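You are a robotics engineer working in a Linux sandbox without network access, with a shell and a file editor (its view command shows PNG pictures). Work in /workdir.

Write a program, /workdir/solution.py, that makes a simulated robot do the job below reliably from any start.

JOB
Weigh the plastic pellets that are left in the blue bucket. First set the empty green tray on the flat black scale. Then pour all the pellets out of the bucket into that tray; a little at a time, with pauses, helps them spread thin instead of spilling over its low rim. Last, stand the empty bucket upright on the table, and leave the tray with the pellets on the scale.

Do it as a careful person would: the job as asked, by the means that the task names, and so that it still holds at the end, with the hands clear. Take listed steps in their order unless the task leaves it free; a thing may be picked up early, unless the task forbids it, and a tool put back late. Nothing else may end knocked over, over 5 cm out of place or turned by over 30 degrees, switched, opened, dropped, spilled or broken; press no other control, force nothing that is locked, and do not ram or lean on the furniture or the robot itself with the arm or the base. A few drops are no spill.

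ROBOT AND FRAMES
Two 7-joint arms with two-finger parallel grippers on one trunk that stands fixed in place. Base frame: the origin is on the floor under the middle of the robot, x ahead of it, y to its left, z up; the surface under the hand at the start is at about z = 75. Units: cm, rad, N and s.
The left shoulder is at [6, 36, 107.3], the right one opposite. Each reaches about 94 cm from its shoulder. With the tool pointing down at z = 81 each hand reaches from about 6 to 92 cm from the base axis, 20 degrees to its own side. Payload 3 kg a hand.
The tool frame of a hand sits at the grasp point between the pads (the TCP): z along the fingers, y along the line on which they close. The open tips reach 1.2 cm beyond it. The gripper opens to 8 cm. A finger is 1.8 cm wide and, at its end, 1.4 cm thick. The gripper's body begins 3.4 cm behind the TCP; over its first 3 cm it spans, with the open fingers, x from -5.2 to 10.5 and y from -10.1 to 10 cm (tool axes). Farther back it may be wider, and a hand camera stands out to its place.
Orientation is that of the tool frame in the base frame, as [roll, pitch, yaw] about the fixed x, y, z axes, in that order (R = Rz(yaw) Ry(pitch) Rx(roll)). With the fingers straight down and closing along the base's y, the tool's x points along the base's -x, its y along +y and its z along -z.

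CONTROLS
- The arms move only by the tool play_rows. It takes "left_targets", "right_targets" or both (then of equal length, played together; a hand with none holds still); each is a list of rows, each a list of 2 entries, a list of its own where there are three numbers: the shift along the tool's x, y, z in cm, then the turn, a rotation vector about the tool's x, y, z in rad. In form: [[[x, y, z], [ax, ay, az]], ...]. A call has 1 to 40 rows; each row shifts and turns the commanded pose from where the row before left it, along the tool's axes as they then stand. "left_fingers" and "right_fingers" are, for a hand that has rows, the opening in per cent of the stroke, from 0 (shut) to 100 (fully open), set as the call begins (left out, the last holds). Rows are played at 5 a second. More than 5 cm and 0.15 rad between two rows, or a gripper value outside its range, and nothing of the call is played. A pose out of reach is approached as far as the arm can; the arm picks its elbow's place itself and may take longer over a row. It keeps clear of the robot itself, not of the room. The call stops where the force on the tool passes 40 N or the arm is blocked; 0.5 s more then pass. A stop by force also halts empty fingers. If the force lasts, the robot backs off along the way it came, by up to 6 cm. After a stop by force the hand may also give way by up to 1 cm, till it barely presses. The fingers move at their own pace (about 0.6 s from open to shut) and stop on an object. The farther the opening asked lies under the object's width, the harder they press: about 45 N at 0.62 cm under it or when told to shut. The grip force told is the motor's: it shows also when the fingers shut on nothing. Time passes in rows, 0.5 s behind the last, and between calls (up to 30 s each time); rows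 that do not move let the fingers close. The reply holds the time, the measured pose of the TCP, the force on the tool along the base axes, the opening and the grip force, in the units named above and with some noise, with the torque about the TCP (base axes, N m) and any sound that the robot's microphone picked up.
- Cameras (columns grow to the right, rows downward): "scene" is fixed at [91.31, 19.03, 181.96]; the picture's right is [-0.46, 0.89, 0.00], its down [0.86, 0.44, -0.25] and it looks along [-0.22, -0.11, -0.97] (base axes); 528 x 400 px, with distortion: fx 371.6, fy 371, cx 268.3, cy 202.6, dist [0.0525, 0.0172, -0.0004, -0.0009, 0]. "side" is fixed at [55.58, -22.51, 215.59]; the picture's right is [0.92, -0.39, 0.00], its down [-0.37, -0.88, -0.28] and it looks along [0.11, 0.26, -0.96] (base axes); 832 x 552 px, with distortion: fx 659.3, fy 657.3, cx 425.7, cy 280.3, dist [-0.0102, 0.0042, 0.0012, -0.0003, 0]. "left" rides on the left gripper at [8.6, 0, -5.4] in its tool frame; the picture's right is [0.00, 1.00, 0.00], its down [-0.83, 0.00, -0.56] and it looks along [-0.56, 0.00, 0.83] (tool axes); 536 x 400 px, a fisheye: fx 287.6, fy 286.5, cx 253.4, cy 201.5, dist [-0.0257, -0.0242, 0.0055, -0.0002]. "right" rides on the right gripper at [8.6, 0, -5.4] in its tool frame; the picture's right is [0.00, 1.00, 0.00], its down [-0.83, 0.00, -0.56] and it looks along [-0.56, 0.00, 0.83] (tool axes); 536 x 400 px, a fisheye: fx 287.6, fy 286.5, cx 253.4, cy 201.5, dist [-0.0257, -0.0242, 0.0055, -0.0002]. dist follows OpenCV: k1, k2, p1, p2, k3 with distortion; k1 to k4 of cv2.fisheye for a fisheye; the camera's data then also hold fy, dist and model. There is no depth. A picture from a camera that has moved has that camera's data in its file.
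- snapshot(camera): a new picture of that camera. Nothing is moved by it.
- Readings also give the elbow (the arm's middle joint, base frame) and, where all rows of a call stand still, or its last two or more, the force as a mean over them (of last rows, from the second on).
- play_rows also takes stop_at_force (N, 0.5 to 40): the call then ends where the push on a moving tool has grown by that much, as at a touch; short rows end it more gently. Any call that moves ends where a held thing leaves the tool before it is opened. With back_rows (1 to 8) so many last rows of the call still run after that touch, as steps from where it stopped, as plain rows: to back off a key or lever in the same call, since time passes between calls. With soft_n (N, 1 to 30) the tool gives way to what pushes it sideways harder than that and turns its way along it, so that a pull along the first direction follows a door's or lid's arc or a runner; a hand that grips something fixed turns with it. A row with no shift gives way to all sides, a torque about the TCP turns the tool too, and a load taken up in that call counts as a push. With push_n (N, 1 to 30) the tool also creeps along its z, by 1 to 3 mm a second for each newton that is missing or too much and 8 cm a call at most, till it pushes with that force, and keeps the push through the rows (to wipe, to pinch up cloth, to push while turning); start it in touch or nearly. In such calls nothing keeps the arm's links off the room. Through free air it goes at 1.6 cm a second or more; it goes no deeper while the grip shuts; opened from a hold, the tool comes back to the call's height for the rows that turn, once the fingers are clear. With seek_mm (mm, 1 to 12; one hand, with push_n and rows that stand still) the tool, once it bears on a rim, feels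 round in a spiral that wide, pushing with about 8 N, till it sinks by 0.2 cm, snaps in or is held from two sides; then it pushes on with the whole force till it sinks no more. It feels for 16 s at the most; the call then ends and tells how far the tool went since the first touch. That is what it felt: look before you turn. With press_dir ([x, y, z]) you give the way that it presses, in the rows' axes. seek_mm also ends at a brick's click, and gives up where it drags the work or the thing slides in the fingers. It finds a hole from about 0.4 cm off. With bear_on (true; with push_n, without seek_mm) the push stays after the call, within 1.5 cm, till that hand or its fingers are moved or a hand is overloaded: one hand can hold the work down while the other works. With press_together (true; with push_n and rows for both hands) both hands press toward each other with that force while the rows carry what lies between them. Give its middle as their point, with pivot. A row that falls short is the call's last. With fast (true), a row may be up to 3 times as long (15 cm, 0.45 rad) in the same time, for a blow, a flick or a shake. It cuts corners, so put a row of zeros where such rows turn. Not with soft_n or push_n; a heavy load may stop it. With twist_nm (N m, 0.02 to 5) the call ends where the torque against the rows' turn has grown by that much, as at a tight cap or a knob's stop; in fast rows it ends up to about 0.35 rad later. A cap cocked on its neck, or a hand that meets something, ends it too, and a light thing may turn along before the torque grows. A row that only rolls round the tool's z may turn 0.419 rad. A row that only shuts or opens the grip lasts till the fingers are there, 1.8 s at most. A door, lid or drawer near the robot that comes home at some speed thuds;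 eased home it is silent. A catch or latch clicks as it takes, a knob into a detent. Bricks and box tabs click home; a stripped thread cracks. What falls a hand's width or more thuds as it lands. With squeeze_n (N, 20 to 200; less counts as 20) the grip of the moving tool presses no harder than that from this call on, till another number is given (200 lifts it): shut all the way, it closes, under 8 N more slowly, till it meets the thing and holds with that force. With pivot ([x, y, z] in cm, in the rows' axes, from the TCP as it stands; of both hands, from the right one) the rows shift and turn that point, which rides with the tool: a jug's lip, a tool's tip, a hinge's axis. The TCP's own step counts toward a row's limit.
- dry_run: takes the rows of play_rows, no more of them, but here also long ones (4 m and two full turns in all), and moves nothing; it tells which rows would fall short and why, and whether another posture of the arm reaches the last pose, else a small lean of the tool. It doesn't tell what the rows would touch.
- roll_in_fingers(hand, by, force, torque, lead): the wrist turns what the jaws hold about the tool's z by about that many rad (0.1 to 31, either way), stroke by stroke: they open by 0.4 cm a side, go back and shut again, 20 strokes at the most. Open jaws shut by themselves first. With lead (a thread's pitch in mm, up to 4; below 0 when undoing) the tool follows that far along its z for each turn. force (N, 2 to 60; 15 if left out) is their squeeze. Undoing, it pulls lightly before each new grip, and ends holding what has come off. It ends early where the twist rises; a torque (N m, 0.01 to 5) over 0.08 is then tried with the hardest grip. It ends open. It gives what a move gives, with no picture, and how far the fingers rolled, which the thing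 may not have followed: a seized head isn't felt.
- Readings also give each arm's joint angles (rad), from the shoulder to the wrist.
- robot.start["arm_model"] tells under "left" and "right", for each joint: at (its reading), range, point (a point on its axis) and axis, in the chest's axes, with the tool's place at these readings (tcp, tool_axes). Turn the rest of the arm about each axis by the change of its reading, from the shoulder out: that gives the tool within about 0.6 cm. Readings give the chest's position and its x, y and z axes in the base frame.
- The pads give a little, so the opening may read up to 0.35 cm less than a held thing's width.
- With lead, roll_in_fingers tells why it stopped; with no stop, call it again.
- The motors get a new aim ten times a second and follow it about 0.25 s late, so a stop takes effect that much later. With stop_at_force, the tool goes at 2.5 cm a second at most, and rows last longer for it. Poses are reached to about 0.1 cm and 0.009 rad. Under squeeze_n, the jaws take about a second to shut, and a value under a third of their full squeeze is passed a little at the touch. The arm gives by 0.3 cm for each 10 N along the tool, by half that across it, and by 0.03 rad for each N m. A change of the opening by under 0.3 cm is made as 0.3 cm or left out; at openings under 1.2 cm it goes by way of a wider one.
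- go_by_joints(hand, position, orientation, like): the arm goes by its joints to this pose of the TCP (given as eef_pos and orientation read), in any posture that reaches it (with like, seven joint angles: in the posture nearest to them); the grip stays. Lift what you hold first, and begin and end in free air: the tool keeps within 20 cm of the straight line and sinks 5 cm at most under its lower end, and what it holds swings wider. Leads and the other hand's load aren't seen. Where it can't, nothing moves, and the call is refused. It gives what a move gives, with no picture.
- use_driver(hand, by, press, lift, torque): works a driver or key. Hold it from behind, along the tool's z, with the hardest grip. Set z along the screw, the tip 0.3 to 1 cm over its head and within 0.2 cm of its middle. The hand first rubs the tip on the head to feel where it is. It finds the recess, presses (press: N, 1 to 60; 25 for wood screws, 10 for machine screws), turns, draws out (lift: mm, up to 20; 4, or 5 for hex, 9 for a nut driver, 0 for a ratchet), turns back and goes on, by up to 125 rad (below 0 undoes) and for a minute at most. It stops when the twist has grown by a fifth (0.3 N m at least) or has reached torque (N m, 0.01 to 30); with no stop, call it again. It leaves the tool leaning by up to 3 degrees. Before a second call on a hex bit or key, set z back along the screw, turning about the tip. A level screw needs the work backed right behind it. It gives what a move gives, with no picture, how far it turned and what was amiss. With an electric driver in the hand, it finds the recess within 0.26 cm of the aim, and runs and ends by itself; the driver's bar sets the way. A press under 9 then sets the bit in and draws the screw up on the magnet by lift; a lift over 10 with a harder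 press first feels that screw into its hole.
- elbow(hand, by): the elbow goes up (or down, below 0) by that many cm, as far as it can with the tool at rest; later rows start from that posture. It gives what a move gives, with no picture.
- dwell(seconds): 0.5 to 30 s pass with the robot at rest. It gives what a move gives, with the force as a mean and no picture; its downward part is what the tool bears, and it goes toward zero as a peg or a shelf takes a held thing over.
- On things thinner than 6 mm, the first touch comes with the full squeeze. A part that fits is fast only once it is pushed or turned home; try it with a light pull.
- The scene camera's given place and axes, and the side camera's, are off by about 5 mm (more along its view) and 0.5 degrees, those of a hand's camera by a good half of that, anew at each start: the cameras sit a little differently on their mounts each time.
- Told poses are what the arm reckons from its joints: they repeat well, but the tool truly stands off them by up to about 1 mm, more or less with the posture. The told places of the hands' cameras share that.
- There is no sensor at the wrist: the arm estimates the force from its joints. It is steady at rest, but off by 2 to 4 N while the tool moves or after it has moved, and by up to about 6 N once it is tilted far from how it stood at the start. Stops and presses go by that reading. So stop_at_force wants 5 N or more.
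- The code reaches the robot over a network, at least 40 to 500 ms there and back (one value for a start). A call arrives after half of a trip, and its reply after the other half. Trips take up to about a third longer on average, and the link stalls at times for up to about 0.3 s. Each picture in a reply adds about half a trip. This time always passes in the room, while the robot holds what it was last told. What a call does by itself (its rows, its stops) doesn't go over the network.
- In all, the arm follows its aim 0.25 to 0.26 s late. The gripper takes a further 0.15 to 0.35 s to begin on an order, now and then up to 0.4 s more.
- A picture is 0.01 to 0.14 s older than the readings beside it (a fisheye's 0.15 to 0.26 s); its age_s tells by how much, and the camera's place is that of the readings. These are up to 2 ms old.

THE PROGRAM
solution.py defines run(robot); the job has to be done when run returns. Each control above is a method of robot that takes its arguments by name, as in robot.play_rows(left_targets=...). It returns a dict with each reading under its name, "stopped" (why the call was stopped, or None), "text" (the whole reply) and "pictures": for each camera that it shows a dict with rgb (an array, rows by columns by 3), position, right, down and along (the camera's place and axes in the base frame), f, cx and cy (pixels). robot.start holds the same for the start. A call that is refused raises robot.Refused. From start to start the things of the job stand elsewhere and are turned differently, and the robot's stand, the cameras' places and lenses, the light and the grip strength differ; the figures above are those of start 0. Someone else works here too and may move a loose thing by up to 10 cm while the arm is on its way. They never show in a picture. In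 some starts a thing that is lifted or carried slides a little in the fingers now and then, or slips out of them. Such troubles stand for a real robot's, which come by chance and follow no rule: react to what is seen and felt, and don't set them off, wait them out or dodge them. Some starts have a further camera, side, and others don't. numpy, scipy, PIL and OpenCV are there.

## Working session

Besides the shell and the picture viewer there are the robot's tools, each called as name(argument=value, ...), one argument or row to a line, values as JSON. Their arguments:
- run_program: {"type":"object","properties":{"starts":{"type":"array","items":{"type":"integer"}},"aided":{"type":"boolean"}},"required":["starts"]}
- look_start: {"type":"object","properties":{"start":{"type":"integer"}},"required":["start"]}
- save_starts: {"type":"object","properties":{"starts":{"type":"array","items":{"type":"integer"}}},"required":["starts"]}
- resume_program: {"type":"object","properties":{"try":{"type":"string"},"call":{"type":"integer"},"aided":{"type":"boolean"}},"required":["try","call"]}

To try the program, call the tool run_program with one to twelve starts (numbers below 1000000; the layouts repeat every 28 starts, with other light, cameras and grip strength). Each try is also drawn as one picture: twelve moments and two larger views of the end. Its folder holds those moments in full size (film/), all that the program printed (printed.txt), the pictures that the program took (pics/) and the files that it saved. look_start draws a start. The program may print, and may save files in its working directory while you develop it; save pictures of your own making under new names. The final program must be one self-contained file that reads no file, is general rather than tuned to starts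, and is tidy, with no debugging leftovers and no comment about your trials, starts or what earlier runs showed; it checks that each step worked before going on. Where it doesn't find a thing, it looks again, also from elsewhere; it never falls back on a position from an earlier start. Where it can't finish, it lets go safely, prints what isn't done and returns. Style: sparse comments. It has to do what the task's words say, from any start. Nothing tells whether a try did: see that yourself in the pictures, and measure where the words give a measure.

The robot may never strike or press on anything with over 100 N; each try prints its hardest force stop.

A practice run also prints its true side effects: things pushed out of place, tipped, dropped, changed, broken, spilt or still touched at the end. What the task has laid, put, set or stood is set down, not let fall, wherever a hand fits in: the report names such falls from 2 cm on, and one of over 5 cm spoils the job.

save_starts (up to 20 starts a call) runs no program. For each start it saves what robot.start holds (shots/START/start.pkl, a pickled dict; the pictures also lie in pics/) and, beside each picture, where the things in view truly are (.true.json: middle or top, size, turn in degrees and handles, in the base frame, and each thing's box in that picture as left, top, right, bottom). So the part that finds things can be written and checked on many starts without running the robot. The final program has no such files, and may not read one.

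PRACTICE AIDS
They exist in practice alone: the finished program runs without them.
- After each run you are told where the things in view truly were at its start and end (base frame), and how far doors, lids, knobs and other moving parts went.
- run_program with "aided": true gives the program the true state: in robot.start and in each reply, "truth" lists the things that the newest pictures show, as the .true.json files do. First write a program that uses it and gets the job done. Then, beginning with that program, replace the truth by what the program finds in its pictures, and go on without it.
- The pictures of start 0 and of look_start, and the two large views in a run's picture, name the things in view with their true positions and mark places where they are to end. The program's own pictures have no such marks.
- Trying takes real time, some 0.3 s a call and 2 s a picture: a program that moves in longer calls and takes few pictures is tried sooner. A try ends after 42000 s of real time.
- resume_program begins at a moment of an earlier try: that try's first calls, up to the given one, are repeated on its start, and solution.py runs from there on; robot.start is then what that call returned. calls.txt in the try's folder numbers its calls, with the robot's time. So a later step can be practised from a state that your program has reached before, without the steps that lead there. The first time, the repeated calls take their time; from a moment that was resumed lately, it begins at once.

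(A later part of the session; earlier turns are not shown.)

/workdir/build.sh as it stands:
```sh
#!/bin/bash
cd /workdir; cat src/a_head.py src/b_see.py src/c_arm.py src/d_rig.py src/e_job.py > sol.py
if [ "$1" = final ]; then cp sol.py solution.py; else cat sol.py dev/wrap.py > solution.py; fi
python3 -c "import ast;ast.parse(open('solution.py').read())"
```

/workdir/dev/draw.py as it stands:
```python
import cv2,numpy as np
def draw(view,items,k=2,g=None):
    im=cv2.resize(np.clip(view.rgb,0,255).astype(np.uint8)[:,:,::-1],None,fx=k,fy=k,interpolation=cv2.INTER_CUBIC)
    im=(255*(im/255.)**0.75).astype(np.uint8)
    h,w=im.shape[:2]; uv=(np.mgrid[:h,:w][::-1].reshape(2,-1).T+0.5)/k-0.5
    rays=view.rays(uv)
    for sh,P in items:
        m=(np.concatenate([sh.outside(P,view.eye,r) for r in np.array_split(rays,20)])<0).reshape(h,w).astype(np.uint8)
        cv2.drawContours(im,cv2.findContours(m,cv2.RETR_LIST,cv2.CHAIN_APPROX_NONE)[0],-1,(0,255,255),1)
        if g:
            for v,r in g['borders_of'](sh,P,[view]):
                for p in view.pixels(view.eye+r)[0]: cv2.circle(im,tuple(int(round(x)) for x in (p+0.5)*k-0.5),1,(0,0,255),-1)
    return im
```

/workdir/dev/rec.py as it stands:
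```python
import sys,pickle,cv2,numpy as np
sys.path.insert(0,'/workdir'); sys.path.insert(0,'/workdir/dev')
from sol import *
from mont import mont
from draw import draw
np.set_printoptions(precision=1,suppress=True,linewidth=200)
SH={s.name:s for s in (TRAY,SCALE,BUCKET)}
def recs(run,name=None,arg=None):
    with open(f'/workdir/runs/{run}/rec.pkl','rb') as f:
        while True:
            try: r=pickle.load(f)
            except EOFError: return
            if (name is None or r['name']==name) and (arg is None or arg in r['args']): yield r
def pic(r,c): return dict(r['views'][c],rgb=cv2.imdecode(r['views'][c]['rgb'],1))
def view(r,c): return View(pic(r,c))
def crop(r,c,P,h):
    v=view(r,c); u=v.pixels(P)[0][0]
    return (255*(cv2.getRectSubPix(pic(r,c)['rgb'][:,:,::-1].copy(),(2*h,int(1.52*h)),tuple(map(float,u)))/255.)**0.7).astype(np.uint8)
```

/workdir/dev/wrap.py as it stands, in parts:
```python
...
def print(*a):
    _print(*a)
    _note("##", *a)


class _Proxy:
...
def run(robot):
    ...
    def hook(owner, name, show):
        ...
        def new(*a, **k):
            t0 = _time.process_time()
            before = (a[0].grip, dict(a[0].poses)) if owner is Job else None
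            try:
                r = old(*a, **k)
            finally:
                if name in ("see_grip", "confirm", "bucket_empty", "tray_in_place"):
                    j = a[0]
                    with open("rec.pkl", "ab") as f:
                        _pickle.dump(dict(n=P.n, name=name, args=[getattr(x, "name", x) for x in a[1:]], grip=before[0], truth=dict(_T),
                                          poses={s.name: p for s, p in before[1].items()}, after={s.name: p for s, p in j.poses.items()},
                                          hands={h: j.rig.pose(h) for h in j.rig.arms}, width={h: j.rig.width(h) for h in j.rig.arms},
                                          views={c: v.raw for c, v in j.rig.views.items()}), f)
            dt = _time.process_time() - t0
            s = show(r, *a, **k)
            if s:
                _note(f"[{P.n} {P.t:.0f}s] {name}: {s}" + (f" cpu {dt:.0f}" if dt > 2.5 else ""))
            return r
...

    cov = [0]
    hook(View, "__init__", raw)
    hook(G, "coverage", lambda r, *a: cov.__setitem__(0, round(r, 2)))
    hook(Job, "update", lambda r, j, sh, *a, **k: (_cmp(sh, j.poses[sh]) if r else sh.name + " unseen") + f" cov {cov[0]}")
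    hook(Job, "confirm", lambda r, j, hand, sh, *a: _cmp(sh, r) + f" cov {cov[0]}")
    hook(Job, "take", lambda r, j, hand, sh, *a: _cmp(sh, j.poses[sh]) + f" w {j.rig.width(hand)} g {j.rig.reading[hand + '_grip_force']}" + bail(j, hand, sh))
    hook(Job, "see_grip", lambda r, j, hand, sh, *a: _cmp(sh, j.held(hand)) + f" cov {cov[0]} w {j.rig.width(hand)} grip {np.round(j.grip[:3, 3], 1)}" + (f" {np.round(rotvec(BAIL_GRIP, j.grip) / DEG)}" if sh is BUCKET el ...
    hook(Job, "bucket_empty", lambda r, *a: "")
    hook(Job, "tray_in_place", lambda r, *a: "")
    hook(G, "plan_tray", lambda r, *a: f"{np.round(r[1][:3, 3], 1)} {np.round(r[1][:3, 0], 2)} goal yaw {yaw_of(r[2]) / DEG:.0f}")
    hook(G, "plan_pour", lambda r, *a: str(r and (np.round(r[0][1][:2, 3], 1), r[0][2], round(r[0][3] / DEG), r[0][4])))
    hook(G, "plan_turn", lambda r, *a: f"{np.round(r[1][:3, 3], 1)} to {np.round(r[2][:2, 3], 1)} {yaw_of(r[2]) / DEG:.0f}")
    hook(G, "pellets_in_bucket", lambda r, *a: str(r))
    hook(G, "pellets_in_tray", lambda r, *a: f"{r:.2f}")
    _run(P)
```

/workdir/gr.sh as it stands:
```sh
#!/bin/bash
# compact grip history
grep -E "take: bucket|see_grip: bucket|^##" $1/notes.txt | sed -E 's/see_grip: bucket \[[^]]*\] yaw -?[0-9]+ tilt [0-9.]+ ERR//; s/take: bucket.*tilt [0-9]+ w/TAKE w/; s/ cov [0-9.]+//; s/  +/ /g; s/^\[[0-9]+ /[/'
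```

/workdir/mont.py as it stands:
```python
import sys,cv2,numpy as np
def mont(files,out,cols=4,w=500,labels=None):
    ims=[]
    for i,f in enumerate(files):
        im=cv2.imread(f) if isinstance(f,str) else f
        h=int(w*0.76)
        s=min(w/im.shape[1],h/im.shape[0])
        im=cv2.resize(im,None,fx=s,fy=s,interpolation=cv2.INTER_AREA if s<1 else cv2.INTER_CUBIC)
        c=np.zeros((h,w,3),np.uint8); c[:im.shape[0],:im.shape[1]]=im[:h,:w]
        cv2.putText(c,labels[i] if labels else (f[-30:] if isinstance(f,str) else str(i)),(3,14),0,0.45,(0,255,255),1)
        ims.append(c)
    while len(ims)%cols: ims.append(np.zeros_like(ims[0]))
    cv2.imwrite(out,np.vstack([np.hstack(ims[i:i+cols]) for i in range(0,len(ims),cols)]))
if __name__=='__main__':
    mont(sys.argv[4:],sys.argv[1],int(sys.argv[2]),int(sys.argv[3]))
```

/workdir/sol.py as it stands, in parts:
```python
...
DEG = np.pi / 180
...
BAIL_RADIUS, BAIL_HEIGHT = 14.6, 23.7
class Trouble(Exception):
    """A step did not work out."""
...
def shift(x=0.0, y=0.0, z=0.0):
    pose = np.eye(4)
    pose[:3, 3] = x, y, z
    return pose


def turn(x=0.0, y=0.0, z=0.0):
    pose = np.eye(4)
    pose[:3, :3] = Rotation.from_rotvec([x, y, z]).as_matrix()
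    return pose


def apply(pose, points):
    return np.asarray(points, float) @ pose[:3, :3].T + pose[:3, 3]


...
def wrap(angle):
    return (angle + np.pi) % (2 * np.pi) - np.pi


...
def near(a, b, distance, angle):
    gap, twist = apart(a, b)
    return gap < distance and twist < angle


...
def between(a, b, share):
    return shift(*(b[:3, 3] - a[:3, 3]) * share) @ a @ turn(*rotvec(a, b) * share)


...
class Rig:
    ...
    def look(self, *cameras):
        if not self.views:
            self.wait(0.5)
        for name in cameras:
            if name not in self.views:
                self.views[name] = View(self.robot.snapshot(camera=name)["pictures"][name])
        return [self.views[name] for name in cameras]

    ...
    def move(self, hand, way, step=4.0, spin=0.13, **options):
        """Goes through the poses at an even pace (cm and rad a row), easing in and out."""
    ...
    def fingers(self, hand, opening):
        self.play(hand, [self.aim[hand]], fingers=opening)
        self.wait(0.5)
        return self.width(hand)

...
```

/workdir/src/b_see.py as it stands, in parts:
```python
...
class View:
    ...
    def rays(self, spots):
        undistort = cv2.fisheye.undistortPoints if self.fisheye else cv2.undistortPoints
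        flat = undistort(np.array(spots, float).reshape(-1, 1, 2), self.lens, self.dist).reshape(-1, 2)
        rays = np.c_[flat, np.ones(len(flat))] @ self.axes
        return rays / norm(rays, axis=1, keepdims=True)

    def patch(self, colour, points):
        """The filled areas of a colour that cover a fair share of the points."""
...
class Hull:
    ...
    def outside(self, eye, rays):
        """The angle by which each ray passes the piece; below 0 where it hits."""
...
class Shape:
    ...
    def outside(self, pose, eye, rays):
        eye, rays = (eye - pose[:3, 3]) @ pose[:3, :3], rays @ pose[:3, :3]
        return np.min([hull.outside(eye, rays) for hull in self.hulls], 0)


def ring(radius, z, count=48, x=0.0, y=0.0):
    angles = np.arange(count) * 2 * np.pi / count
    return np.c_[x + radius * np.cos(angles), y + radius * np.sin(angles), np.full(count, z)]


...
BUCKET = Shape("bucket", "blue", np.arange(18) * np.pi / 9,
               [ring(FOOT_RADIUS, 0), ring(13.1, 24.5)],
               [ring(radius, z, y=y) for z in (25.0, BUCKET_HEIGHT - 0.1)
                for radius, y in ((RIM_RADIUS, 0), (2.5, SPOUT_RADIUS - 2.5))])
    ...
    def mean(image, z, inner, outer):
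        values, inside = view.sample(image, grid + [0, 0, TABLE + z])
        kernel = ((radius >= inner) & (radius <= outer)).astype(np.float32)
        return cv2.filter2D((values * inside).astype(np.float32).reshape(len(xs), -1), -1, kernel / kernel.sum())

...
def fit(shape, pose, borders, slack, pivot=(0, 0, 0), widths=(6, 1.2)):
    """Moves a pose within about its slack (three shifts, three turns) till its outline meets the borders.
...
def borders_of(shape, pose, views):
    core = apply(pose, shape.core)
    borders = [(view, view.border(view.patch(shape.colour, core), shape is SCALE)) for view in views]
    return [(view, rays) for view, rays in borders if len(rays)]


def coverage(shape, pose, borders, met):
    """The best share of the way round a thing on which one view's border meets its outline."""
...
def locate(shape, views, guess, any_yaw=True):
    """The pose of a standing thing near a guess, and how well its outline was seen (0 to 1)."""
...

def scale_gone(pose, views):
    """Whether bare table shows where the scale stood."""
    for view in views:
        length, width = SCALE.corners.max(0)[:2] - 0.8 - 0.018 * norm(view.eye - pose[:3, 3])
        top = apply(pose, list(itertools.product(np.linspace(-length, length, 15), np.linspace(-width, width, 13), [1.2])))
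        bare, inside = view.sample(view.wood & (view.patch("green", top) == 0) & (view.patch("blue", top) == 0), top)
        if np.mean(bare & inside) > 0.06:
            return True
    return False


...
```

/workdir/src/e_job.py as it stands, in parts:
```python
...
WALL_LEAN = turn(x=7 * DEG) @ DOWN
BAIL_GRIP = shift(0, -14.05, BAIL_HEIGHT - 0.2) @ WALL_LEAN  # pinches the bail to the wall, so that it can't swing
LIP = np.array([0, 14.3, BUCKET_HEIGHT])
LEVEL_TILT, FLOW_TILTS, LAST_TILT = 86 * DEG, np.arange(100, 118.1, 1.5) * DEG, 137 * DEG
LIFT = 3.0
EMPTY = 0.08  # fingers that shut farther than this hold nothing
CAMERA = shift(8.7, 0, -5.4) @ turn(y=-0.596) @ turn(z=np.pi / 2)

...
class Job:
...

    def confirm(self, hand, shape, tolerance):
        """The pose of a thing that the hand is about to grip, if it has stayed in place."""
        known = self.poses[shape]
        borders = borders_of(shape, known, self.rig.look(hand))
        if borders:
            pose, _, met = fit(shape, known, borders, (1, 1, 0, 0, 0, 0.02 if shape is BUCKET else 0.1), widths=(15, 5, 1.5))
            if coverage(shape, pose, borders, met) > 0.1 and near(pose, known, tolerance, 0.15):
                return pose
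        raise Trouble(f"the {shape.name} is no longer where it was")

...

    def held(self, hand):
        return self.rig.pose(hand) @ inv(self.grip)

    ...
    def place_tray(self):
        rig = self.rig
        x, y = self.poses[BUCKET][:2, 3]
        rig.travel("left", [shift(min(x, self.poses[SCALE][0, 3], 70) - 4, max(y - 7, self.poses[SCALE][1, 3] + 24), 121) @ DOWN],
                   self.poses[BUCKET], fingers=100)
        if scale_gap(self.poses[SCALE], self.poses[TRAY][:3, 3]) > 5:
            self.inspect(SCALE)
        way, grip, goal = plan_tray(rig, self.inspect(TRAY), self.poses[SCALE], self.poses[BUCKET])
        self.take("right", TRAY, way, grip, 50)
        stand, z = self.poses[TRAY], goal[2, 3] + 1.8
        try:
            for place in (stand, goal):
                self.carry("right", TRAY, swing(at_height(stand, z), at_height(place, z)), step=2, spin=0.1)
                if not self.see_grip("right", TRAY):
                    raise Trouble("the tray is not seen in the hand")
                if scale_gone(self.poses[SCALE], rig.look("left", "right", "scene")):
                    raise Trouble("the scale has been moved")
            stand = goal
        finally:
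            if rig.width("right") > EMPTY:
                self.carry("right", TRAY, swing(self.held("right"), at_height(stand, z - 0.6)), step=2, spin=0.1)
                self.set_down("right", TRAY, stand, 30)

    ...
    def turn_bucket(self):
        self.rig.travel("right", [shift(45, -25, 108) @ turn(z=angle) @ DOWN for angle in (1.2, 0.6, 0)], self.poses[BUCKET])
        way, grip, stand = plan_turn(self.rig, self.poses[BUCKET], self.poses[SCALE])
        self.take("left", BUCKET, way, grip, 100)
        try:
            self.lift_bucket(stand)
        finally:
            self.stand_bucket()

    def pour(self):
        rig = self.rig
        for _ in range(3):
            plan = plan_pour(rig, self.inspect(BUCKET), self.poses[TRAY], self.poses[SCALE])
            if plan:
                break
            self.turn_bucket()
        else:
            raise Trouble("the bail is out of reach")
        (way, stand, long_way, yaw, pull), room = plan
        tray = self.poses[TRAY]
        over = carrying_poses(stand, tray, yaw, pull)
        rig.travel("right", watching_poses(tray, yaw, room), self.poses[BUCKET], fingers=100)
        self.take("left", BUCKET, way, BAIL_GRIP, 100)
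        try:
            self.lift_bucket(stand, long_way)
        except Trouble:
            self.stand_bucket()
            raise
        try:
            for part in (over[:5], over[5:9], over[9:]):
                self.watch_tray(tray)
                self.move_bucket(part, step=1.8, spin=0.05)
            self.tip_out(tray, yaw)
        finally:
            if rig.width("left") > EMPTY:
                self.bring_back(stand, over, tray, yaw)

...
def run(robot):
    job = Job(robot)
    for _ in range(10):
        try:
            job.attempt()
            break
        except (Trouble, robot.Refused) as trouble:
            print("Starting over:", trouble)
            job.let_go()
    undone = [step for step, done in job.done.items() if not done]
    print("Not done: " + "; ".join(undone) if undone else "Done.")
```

View /workdir/v/a.png

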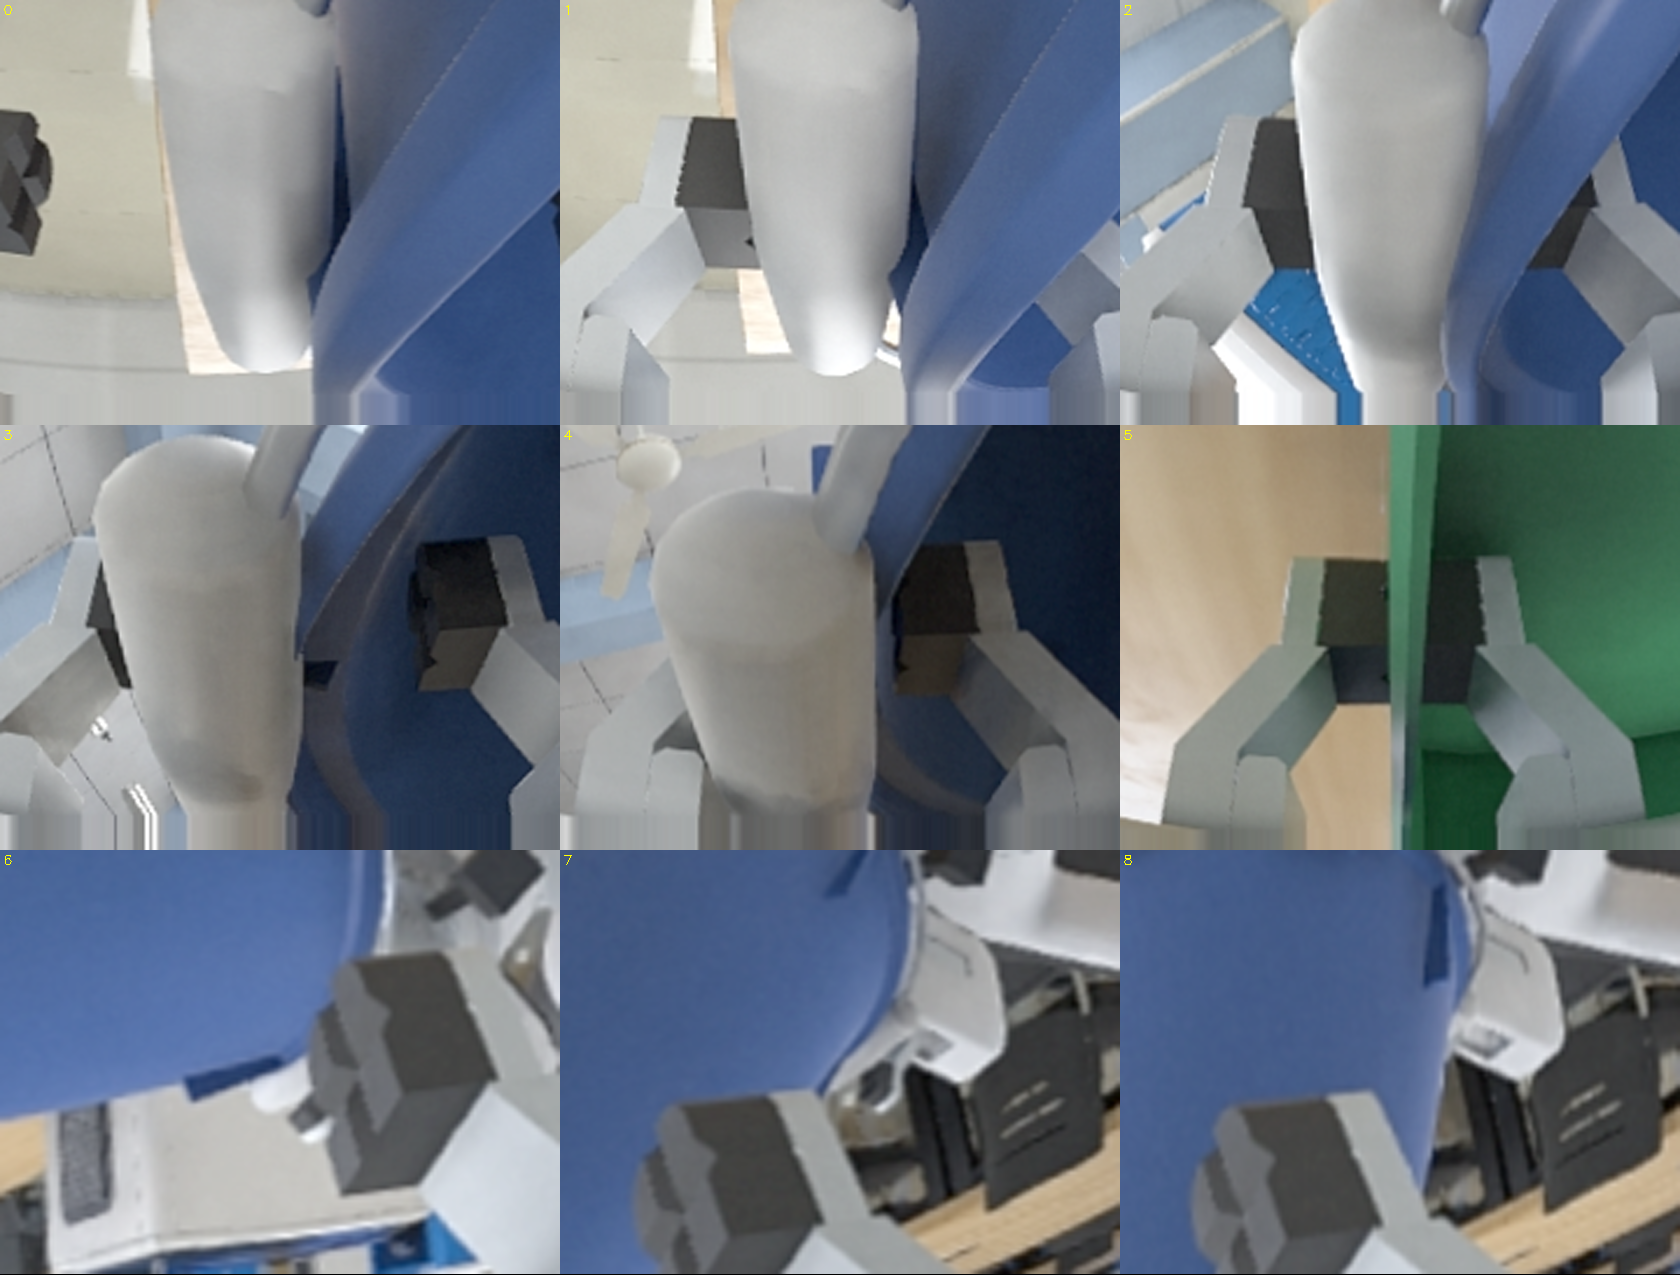

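```bash
cd /workdir && cat > dev/o2.py <<'E'
from rec import *
import glob
o=[]
for run in sorted(glob.glob('runs/011_*')):
    run=run[5:]; k=0
    for r in recs(run,'confirm'):
        hand,name,tol=r['args']; sh=SH[name]; known=r['poses'][name]; v=view(r,hand)
        b=borders_of(sh,known,[v]); t=r['truth']['bucket' if sh is BUCKET else 'finished parts tray']
        if b:
            pose,_,met=fit(sh,known,b,(1,1,0,0,0,0.02 if sh is BUCKET else 0.1),widths=(15,5,1.5)); c=coverage(sh,pose,b,met)
        else: pose,c,met=known,0,[np.zeros(1)]
        ok=c>0.1 and near(pose,known,tol,0.15)
        if not ok and k<1: o.append(draw(v,[(sh,known)],1,globals()))
        k+=not ok
        if k<2: print(run,r['n'],name,tol,ok,known[:2,3]-t['centre'][:2],pose[:2,3]-t['centre'][:2],round(c,2),round(met[0].mean(),2))
mont(o,'v/a.png',3,536)
E
python3 dev/o2.py | awk '$4==1.0 || $5=="False"'; sed -n '186,190p' runs/011_start6/log.txt | cut -c1-150; sed -n '14,18p' runs/011_start2/log.txt | cut -c1-150
```

```text
011_start13 13 tray 1.0 True [-0.  -0.1] [-0.5  0.1] 0.42 0.37
011_start13 43 bucket 1.0 False [-0.2 -0.1] [-1.3 -0.9] 0.29 0.15
011_start2 13 tray 1.0 True [-0.4 -0.2] [-0.8  0. ] 0.33 0.29
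011_start2 37 tray 1.0 False [-3.7 -6.3] [ 0.  -5.3] 0.0 0.18
011_start2 56 tray 1.0 True [-0.4 -0.2] [-0.7 -0. ] 0.42 0.36
011_start2 86 bucket 1.0 True [0.3 0.1] [0.1 0.2] 0.5 0.36
011_start22 13 tray 1.0 True [ 0.2 -0.3] [-0.2 -0.2] 0.38 0.4
011_start22 43 bucket 1.0 True [ 0.1 -0.1] [-0.7 -0.7] 0.21 0.2
011_start22 69 bucket 1.0 True [-0.1 -0. ] [-0.1  0.2] 0.38 0.16
011_start3 13 tray 1.0 True [ 0.  -0.1] [-0.3 -0. ] 0.38 0.4
011_start3 43 bucket 1.0 True [0.2 0.2] [0.5 0.3] 0.21 0.15
011_start4 13 tray 1.0 True [0.4 0.1] [ 0.2 -0.1] 0.38 0.46
011_start4 43 bucket 1.0 True [ 0.1 -0. ] [0.3 0.2] 0.38 0.25
011_start5 13 tray 1.0 True [-0.2 -0. ] [-0.5  0.1] 0.46 0.46
011_start5 43 bucket 1.0 True [-0.1 -0.1] [-0.1  0.3] 0.42 0.19
011_start6 13 tray 1.0 False [ 0.1 -0.2] [-1. -0.] 0.5 0.4
011_start8 13 tray 1.0 False [-3.4 -9. ] [ -1.9 -16. ] 0.0 0.1
011_start8 32 tray 1.0 True [ 0.4 -0.3] [ 0.1 -0.3] 0.42 0.39
011_start8 62 bucket 1.0 True [-0.3 -0.2] [-0.3  0.2] 0.38 0.16
186 snapshot {'camera': 'right'} 252.4
187 snapshot {'camera': 'scene'} 252.4
188 play_rows {'left_targets': 16} 255.5 [67.75, 10.86, 111.37] [0.8, -0.5, -1.1] [0.1, -0.02, -0.31] 0.0 15.9 [0.377, 0.367, 0.028, 1.456, -0.058, 1.
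189 play_rows {'left_targets': 1, 'left_fingers': 100} 257.2 [67.76, 10.86, 111.38] [1.0, -0.6, -0.3] [0.12, 0.01, -0.24] 8.0 0.1 [0.375, 0.368, 0.028
190 dwell {'seconds': 0.5} 258.4
14 play_rows {'right_targets': 1, 'right_fingers': 0} 25.1 [72.56, -34.97, 77.03] [0.0, -0.2, 1.9] [0.02, -0.02, 0.06] 0.3 24.6 [-0.07, 0.794, 0.091, 
15 dwell {'seconds': 0.5} 26.4
16 play_rows {'right_targets': 4} 27.9 [72.56, -34.92, 80.6] [-0.2, 0.9, 0.3] [-0.2, -0.09, -0.13] 0.0 19.6 [-0.073, 0.721, 0.098, 1.733, -0.099, 0.69
17 play_rows {'right_targets': 1, 'right_fingers': 50} 29.5 [72.56, -34.91, 80.58] [-0.3, 0.8, 0.3] [-0.19, -0.1, -0.14] 4.0 0.1 [-0.073, 0.723, 0.098
18 dwell {'seconds': 0.5} 30.9
```

View /workdir/v/a.png

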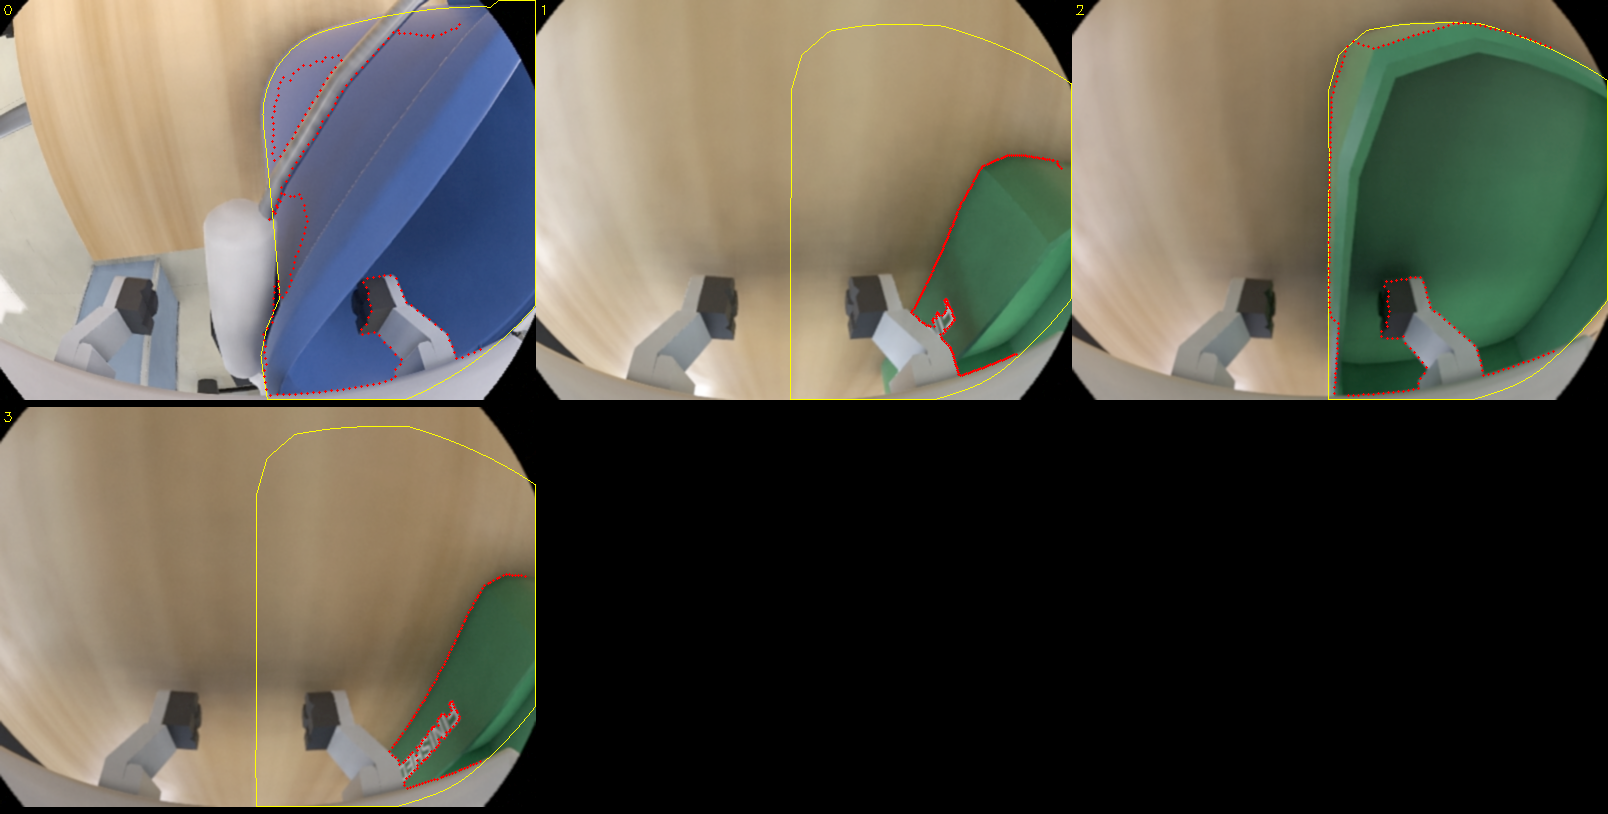

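```bash
cd /workdir && cat > dev/o3.py <<'E'
from rec import *
import glob
def wrong(shape,pose,view):
    spots=np.array([s for s in itertools.product(range(0,view.rgb.shape[1],8),range(0,view.rgb.shape[0],8))])
    spots=spots[norm(spots-view.lens[:2,2],axis=1)<0.9*view.lens[0,0]]
    a=shape.outside(pose,view.eye,view.rays(spots)); ix=tuple(spots.T[::-1])
    m=view.patch(shape.colour,apply(pose,shape.core))[ix]>0
    return np.mean((a<-0.08)&view.wood[ix]|(a>0.08)&m)
for run in sorted(glob.glob('runs/011_*')):
    run=run[5:]; seen=set()
    for r in recs(run,'confirm',1.0):
        hand,name,tol=r['args']; sh=SH[name]; known=r['poses'][name]; v=view(r,hand)
        w=wrong(sh,known,v)
        if (name,w>.1) in seen: continue
        seen.add((name,w>.1))
        print(run,r['n'],name,round(100*w,1),np.array([100*wrong(sh,known@shift(*p),v) for p in ring(2.5,0,8)]))
E
python3 dev/o3.py
```

```text
011_start13 13 tray 0.0 [ 6.7  8.8  8.7  6.3  3.  21.9 21.1 11.4]
011_start13 43 bucket 0.1 [0.1 0.9 2.4 1.8 0.4 2.3 1.1 0.1]
011_start2 13 tray 0.0 [ 7.7  9.4  8.5  5.3  2.2 20.8 20.6 12.3]
011_start2 37 tray 25.2 [14.4  9.9 11.2 18.1 30.1 52.9 51.2 29.3]
011_start2 86 bucket 0.0 [0.4 1.3 3.2 2.5 0.2 2.1 2.2 0. ]
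011_start22 13 tray 0.0 [ 7.4  9.5  9.1  6.   2.2 20.3 20.5 11.7]
011_start22 43 bucket 0.0 [ 1.9 13.3  8.1  0.1  3.6  3.5  1.1  0. ]
011_start3 13 tray 0.0 [ 8.7 10.2  9.4  4.7  1.2 19.6 20.5 13. ]
011_start3 43 bucket 0.0 [0.3 0.9 2.1 1.5 0.  1.9 1.2 0. ]
011_start4 13 tray 0.0 [10.1 12.2 11.5  5.7  0.3 18.9 20.8 14.5]
011_start4 43 bucket 0.0 [0.2 0.7 1.9 1.4 0.3 2.5 2.6 0.2]
011_start5 13 tray 0.0 [ 6.1  6.6  5.7  5.1  7.5 16.6  8.6  7.2]
011_start5 43 bucket 0.0 [0.2 0.6 2.  1.4 0.4 3.  3.2 0.2]
011_start6 13 tray 0.0 [ 7.2  8.7  8.1  5.1  2.3 21.2 21.1 11.9]
011_start6 176 bucket 0.0 [0.3 0.7 2.1 1.5 0.2 2.5 2.5 0. ]
011_start8 13 tray 29.8 [19.  14.3 15.7 22.1 34.1 56.7 56.7 33.8]
011_start8 32 tray 0.0 [ 8.  10.2  9.4  5.6  1.8 21.1 21.7 13.2]
011_start8 62 bucket 0.0 [0.2 0.7 1.8 1.3 0.3 3.7 3.8 0.3]
```

```bash
cd /workdir && python3 - <<'E'
s=open('src/b_see.py').read()
s=s.replace('''def scale_gone(''','''def mismatch(shape, pose, view):
    """The share of a close view that shows table where a thing should be, or the thing where it should not."""
    spots = np.argwhere(np.ones(view.wood.shape)[::8, ::8])[:, ::-1] * 8
    spots = spots[norm(spots - view.lens[:2, 2], axis=1) < 0.9 * view.lens[0, 0]]
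    angle, index = shape.outside(pose, view.eye, view.rays(spots)), tuple(spots.T[::-1])
    shown = view.patch(shape.colour, apply(pose, shape.core))[index] > 0
    return np.mean((angle < -0.08) & view.wood[index] | (angle > 0.08) & shown)


def scale_gone(''')
open('src/b_see.py','w').write(s)
s=open('src/e_job.py').read()
a=s.index("    def confirm(self"); b=s.index("    def held(self")
s=s[:a]+'''    def confirm(self, hand, shape):
        """The pose of a thing that the hand hovers over, if it has stayed in place."""
        known = self.poses[shape]
        borders = borders_of(shape, known, self.rig.look(hand))
        if borders:
            pose, _, met = fit(shape, known, borders, (1, 1, 0, 0, 0, 0.02 if shape is BUCKET else 0.1), widths=(15, 5, 1.5))
            if coverage(shape, pose, borders, met) > 0.3 and near(pose, known, 2, 0.15):
                return pose
        raise Trouble(f"the {shape.name} is no longer where it was")

    def still_there(self, hand, shape):
        known = self.poses[shape]
        own, *others = self.rig.look(hand, "left" if hand == "right" else "right", "scene")
        pose, seen = locate(shape, others, known, any_yaw=False)
        return mismatch(shape, known, own) < 0.015 and (seen < 0.6 or near(pose, known, 2.5, np.inf))

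    def take(self, hand, shape, way, grip):
        """Grips a thing by its wall, looking again on the way down."""
        rig, back = self.rig, inv(self.poses[shape] @ grip) @ way[-1]
        if not rig.move(hand, way, fingers=OPEN):
            raise Trouble(f"the hand did not get to the {shape.name}")
        pose = self.poses[shape] = self.confirm(hand, shape)
        if not rig.move(hand, [between(pose @ grip @ back, pose @ grip, 0.3), pose @ grip], step=1, stop_at_force=7):
            raise Trouble(f"the fingers met something at the {shape.name}")
        if not self.still_there(hand, shape):
            raise Trouble(f"the {shape.name} is no longer where it was")
        if not EMPTY < rig.fingers(hand, 0) < 3.2:
            raise Trouble(f"the fingers did not get the {shape.name}'s wall")
        self.grip = grip

'''+s[b:]
s=s.replace("way, grip, 50)","way, grip)").replace("way, grip, 100)","way, grip)").replace("way, BAIL_GRIP, 100)","way, BAIL_GRIP)")
s=s.replace("LIFT = 3.0\n","LIFT = 3.0\nOPEN = 75\n")
s=s.replace("BAIL_GRIP = shift(0, -14.05, BAIL_HEIGHT - 0.2) @","BAIL_GRIP = turn(z=-28 * DEG) @ shift(0, -12.95, 23.2) @")
open('src/e_job.py','w').write(s)
s=open('dev/wrap.py').read()
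s=s.replace('"see_grip", "confirm",','"see_grip", "confirm", "still_there",').replace('''    hook(Job, "bucket_empty"''','''    hook(Job, "still_there", lambda r, *a: "")
    hook(Job, "bucket_empty"''')
open('dev/wrap.py','w').write(s)
E
sed -i 's/for _ in range(10):/for _ in range(4):/' src/e_job.py; ./build.sh
```

```text
(no output)
```

run_program(
  starts=[3,6],
  aided=true,
)

```text
start 3: the program ran to its end; ended at 410 s after 359 calls; force stops 0; side effects: none; picture: runs/012_start3/film.png
truly, at the start (base frame, cm): finished parts tray middle [68.0, -33.0, 77.0], turned 0.0 degrees; pellet scale middle [70.0, -7.0, 75.9], turned 90.0 degrees; bucket middle [58.7, 20.0, 88.2], turned -85.0 degrees; aisle row first table top top [139.0, -3.0, 75.0], turned 0.0 degrees; bucket handle middle [45.5, 18.9, 98.8], turned to 93.0 degrees (shut 93.0, open -93.0)
truly, at the end (base frame, cm): finished parts tray middle [68.6, -6.9, 78.8], turned 0.0 degrees; pellet scale middle [70.0, -7.0, 75.9], turned 90.0 degrees; bucket middle [56.3, 19.3, 88.2], turned -6.0 degrees; aisle row first table top top [139.0, -3.0, 75.0], turned 0.0 degrees; bucket handle middle [54.9, 6.1, 98.8], turned to 93.0 degrees (shut 93.0, open -93.0); pellet scale tare button middle [78.6, -1.5, 76.9], slid to -0.0 (shut 0.0, open 0.2)
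truly, parts that move: bucket handle turns from 93 (shut) to -93 (open) degrees: 93 at the start, 74.4 to 93 on the way, 93 at the end; pellet scale tare button slides from 0 (shut) to 2 (open) mm: -0 at the start, -0 to -0 on the way, -0 at the end
Done.

start 6: the program ran to its end; ended at 386 s after 359 calls; force stops 0; side effects: none; picture: runs/012_start6/film.png
truly, at the start (base frame, cm): finished parts tray middle [68.0, -28.0, 77.0], turned 0.0 degrees; pellet scale middle [52.4, 1.1, 75.9], turned -55.0 degrees; bucket middle [70.0, 30.0, 88.2], turned 0.0 degrees; aisle row first table top top [139.0, 2.0, 75.0], turned 0.0 degrees; bucket handle middle [70.0, 16.7, 98.8], turned to 93.0 degrees (shut 93.0, open -93.0); pellet scale tare button middle [48.5, -8.3, 76.9], slid to -0.0 (shut 0.0, open 0.2)
truly, at the end (base frame, cm): finished parts tray middle [54.3, 2.3, 78.8], turned 35.0 degrees; pellet scale middle [52.4, 1.1, 75.9], turned -55.0 degrees; bucket middle [67.7, 29.0, 88.2], turned -5.0 degrees; aisle row first table top top [139.0, 2.0, 75.0], turned 0.0 degrees; pellet scale tare button middle [48.5, -8.3, 76.9], slid to -0.0 (shut 0.0, open 0.2); bucket handle middle [66.5, 15.8, 98.8], turned to 93.0 degrees (shut 93.0, open -93.0)
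truly, parts that move: bucket handle turns from 93 (shut) to -93 (open) degrees: 93 at the start, 86.2 to 93 on the way, 93 at the end; pellet scale tare button slides from 0 (shut) to 2 (open) mm: -0 at the start, -0 to -0 on the way, -0 at the end
Done.
```

```bash
cd /workdir && for s in 3 6; do echo == $s; ./gr.sh runs/012_start$s | grep -v "tilt 1[01][1-46-9] \|no longer" | head -19; grep pellets runs/012_start$s/notes.txt; done; python3 - <<'E'
import sys; sys.path.insert(0,'dev')
from rec import *
R=[r for r in recs('012_start3',None,'bucket')]
o=[pic(R[n],'left')['rgb'][:,:,::-1] for n in (1,2,12)]
o+=[pic(r,'left')['rgb'][:,:,::-1] for s in (3,6) for r in list(recs(f'012_start{s}','bucket_empty'))[1:2]]
o+=[pic(r,'right')['rgb'][:,:,::-1] for s in (3,) for r in list(recs(f'012_start{s}','tray_in_place'))[-1:]]
mont(o,'v/a.png',3,560)
E
```

```text
== 3
[73s] TAKE w 0.56 g 23.2 bail [-6.6 1.6 -1.4]
[77s] [-0. -0. -0.] -2 tilt 1 w 0.56 grip [ -6.1 -11.4 23.2] [-0. 1. 0.] bail [-6.6 1.6 -1.3]
[90s] [ 0.1 -0. -0. ] -0 tilt 27 w 0.56 grip [ -6. -11.4 24.5] [ 1. -1. 0.] bail [-6.6 1.7 -0.9]
[96s] [-0.2 -0.8 -0. ] -1 tilt 57 w 0.56 grip [ -6.1 -11.5 24.6] [-2. -3. 0.] bail [-6.6 1.6 -0.8]
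[102s] [ 0.2 -0.2 -0.1] 0 tilt 82 w 0.56 grip [ -6.3 -11.5 24.6] [ 2. -4. -0.] bail [-6.7 1.6 -0.7]
[108s] [ 0.4 -0.1 -0.3] 1 tilt 90 w 0.64 grip [ -6.3 -11.5 24.8] [ 6. -5. -1.] bail [-6.7 1.6 -0.7]
[113s] [ 0.2 -0.1 0. ] 1 tilt 97 w 0.72 grip [ -6.3 -11.5 24.4] [ 7. -6. -1.] bail [-6.8 1.7 -1.7]
[118s] [0.1 0. 0.1] 1 tilt 100 w 0.72 grip [ -6.2 -11.4 24.3] [ 7. -6. -1.] bail [-6.8 1.6 -1.6]
[162s] [-0.1 -0.2 0.3] 1 tilt 115 w 0.72 grip [ -6. -11.3 24.6] [ 7. -6. -1.] bail [-6.8 1.7 -1.6]
[176s] [-0.2 -0.1 0.4] 1 tilt 127 w 0.74 grip [ -5.9 -11.4 24.4] [ 6. -7. -1.] bail [-6.8 1.7 -1.6]
[181s] [-0.2 -0. 0.4] 1 tilt 136 w 0.76 grip [ -6. -11.4 24.5] [ 7. -7. -1.] bail [-6.8 1.6 -1.6]
[191s] [-0.3 -0. 0.3] 1 tilt 136 w 0.76 grip [ -6. -11.4 24.5] [ 7. -7. -1.] bail [-6.8 1.6 -1.6]
[196s] [0. 0. 0.1] 0 tilt 99 w 0.76 grip [ -6.1 -11.4 24.4] [ 8. -8. -1.] bail [-6.9 1.6 -1.3]
[202s] [ 0.6 0.6 -0.6] 2 tilt 71 w 0.56 grip [ -6.1 -11.4 25. ] [ 5. -9. -1.] bail [-6.7 1.5 -0. ]
[208s] [ 0.2 -0.2 -0.3] -1 tilt 33 w 0.56 grip [ -6.1 -11.4 24.9] [ 1. -10. -0.] bail [-6.7 1.8 0.1]
[213s] [-0. -0.1 -0.2] -2 tilt 4 w 0.6 grip [ -6. -11.4 24.6] [ -2. -11. -0.] bail [-6.6 1.8 0.4]
[218s] [-0.1 -0.2 -0.3] -2 tilt 2 w 0.62 grip [ -6. -11.4 24.5] [ -4. -10. 0.] bail [-6.6 1.8 0.4]
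[249s] TAKE w 0.52 g 23.1 bail [-6.4 1.2 -1.4]
[252s] [-0.5 -0.1 0.3] 3 tilt 3 w 0.56 grip [ -6.3 -11.5 24.1] [-4. 0. -0.] bail [-6.3 1.4 -0.9]
[197 231s] pellets_in_bucket: 2
[356 404s] pellets_in_bucket: 0
[356 404s] pellets_in_bucket: 0
[359 409s] pellets_in_tray: 0.56
== 6
[70s] TAKE w 0.45 g 25.9 bail [-6.1 0.8 -1.5]
[73s] [-0.6 0.4 -0.1] 5 tilt 2 w 0.47 grip [ -6.3 -11.4 23.2] [-2. 1. -1.] bail [-6. 0.8 -1.4]
[83s] [-0.4 0.4 -0.1] 6 tilt 26 w 0.39 grip [ -6.4 -11.2 23.4] [ 0. -1. -1.] bail [-6. 0.6 -1.5]
[89s] [ 0.1 -0.7 -0.7] 4 tilt 57 w 0.39 grip [ -6.8 -11.2 24.4] [ 1. -1. -2.] bail [-6. 0.6 -1.4]
[94s] [ 0.4 -0.8 -0.4] 1 tilt 85 w 0.4 grip [ -7. -11.2 24.3] [ 2. -3. -2.] bail [-5.9 0.6 -1.4]
[99s] [ 0.3 -0.9 -0.1] 0 tilt 93 w 0.42 grip [ -7.1 -11.2 24.3] [ 2. -3. -2.] bail [-5.9 0.6 -1.4]
[104s] [ 0.3 -0.8 -0.1] -0 tilt 97 w 0.45 grip [ -7.1 -11.2 24.1] [ 3. -3. -2.] bail [-6. 0.6 -1.6]
[108s] [ 0.5 -0.7 -0.4] -0 tilt 100 w 0.47 grip [ -7.1 -11.2 24.3] [ 5. -4. -3.] bail [-5.9 0.6 -1.6]
[123s] [ 0.5 -0.7 -0.3] -2 tilt 105 w 0.55 grip [ -7.3 -11.2 24.1] [ 7. -5. -3.] bail [-6. 0.5 -1.6]
[136s] [ 0.4 -0.8 0. ] -2 tilt 110 w 0.56 grip [ -7.2 -11.3 24.1] [ 6. -5. -3.] bail [-6. 0.5 -1.6]
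[149s] [ 0.6 -0.6 -0.1] -3 tilt 115 w 0.56 grip [ -7.2 -11.4 23.9] [ 7. -5. -4.] bail [-6. 0.5 -1.6]
[166s] [ 0.4 -0.5 0.3] -2 tilt 126 w 0.56 grip [ -6.9 -11.5 23.5] [ 5. -3. -3.] bail [-6. 0.6 -1.6]
[171s] [ 0.3 -0.3 -0. ] -4 tilt 135 w 0.56 grip [ -6.8 -11.5 23.4] [ 6. -4. -3.] bail [-6. 0.5 -1.6]
[180s] [ 0.2 -0.5 0.1] -4 tilt 137 w 0.56 grip [ -6.8 -11.5 23.5] [ 5. -4. -3.] bail [-6. 0.5 -1.5]
[190s] [ 0.6 -0.8 -0.7] 3 tilt 71 w 0.4 grip [ -7.1 -11.5 24.4] [ 1. -4. -3.] bail [-6. 0.6 -1.2]
[196s] [ 0.7 -0.4 -1.2] 4 tilt 29 w 0.4 grip [ -7. -11.5 24.7] [ 1. -4. -4.] bail [-6. 0.6 -1.1]
[201s] [ 0.6 -0.1 -1.7] 5 tilt 2 w 0.42 grip [ -7.1 -11.5 24.8] [-3. -4. -4.] bail [-6. 0.6 -1. ]
[205s] [ 0.6 0.2 -0.9] 4 tilt 1 w 0.43 grip [ -7. -11.5 24.1] [-2. -4. -4.] bail [-6. 0.6 -0.9]
[235s] TAKE w 0.4 g 26.1 bail [-5.9 0.6 -1.6]
[197 218s] pellets_in_bucket: 4
[356 381s] pellets_in_bucket: 0
[356 381s] pellets_in_bucket: 0
[359 386s] pellets_in_tray: 0.64
```

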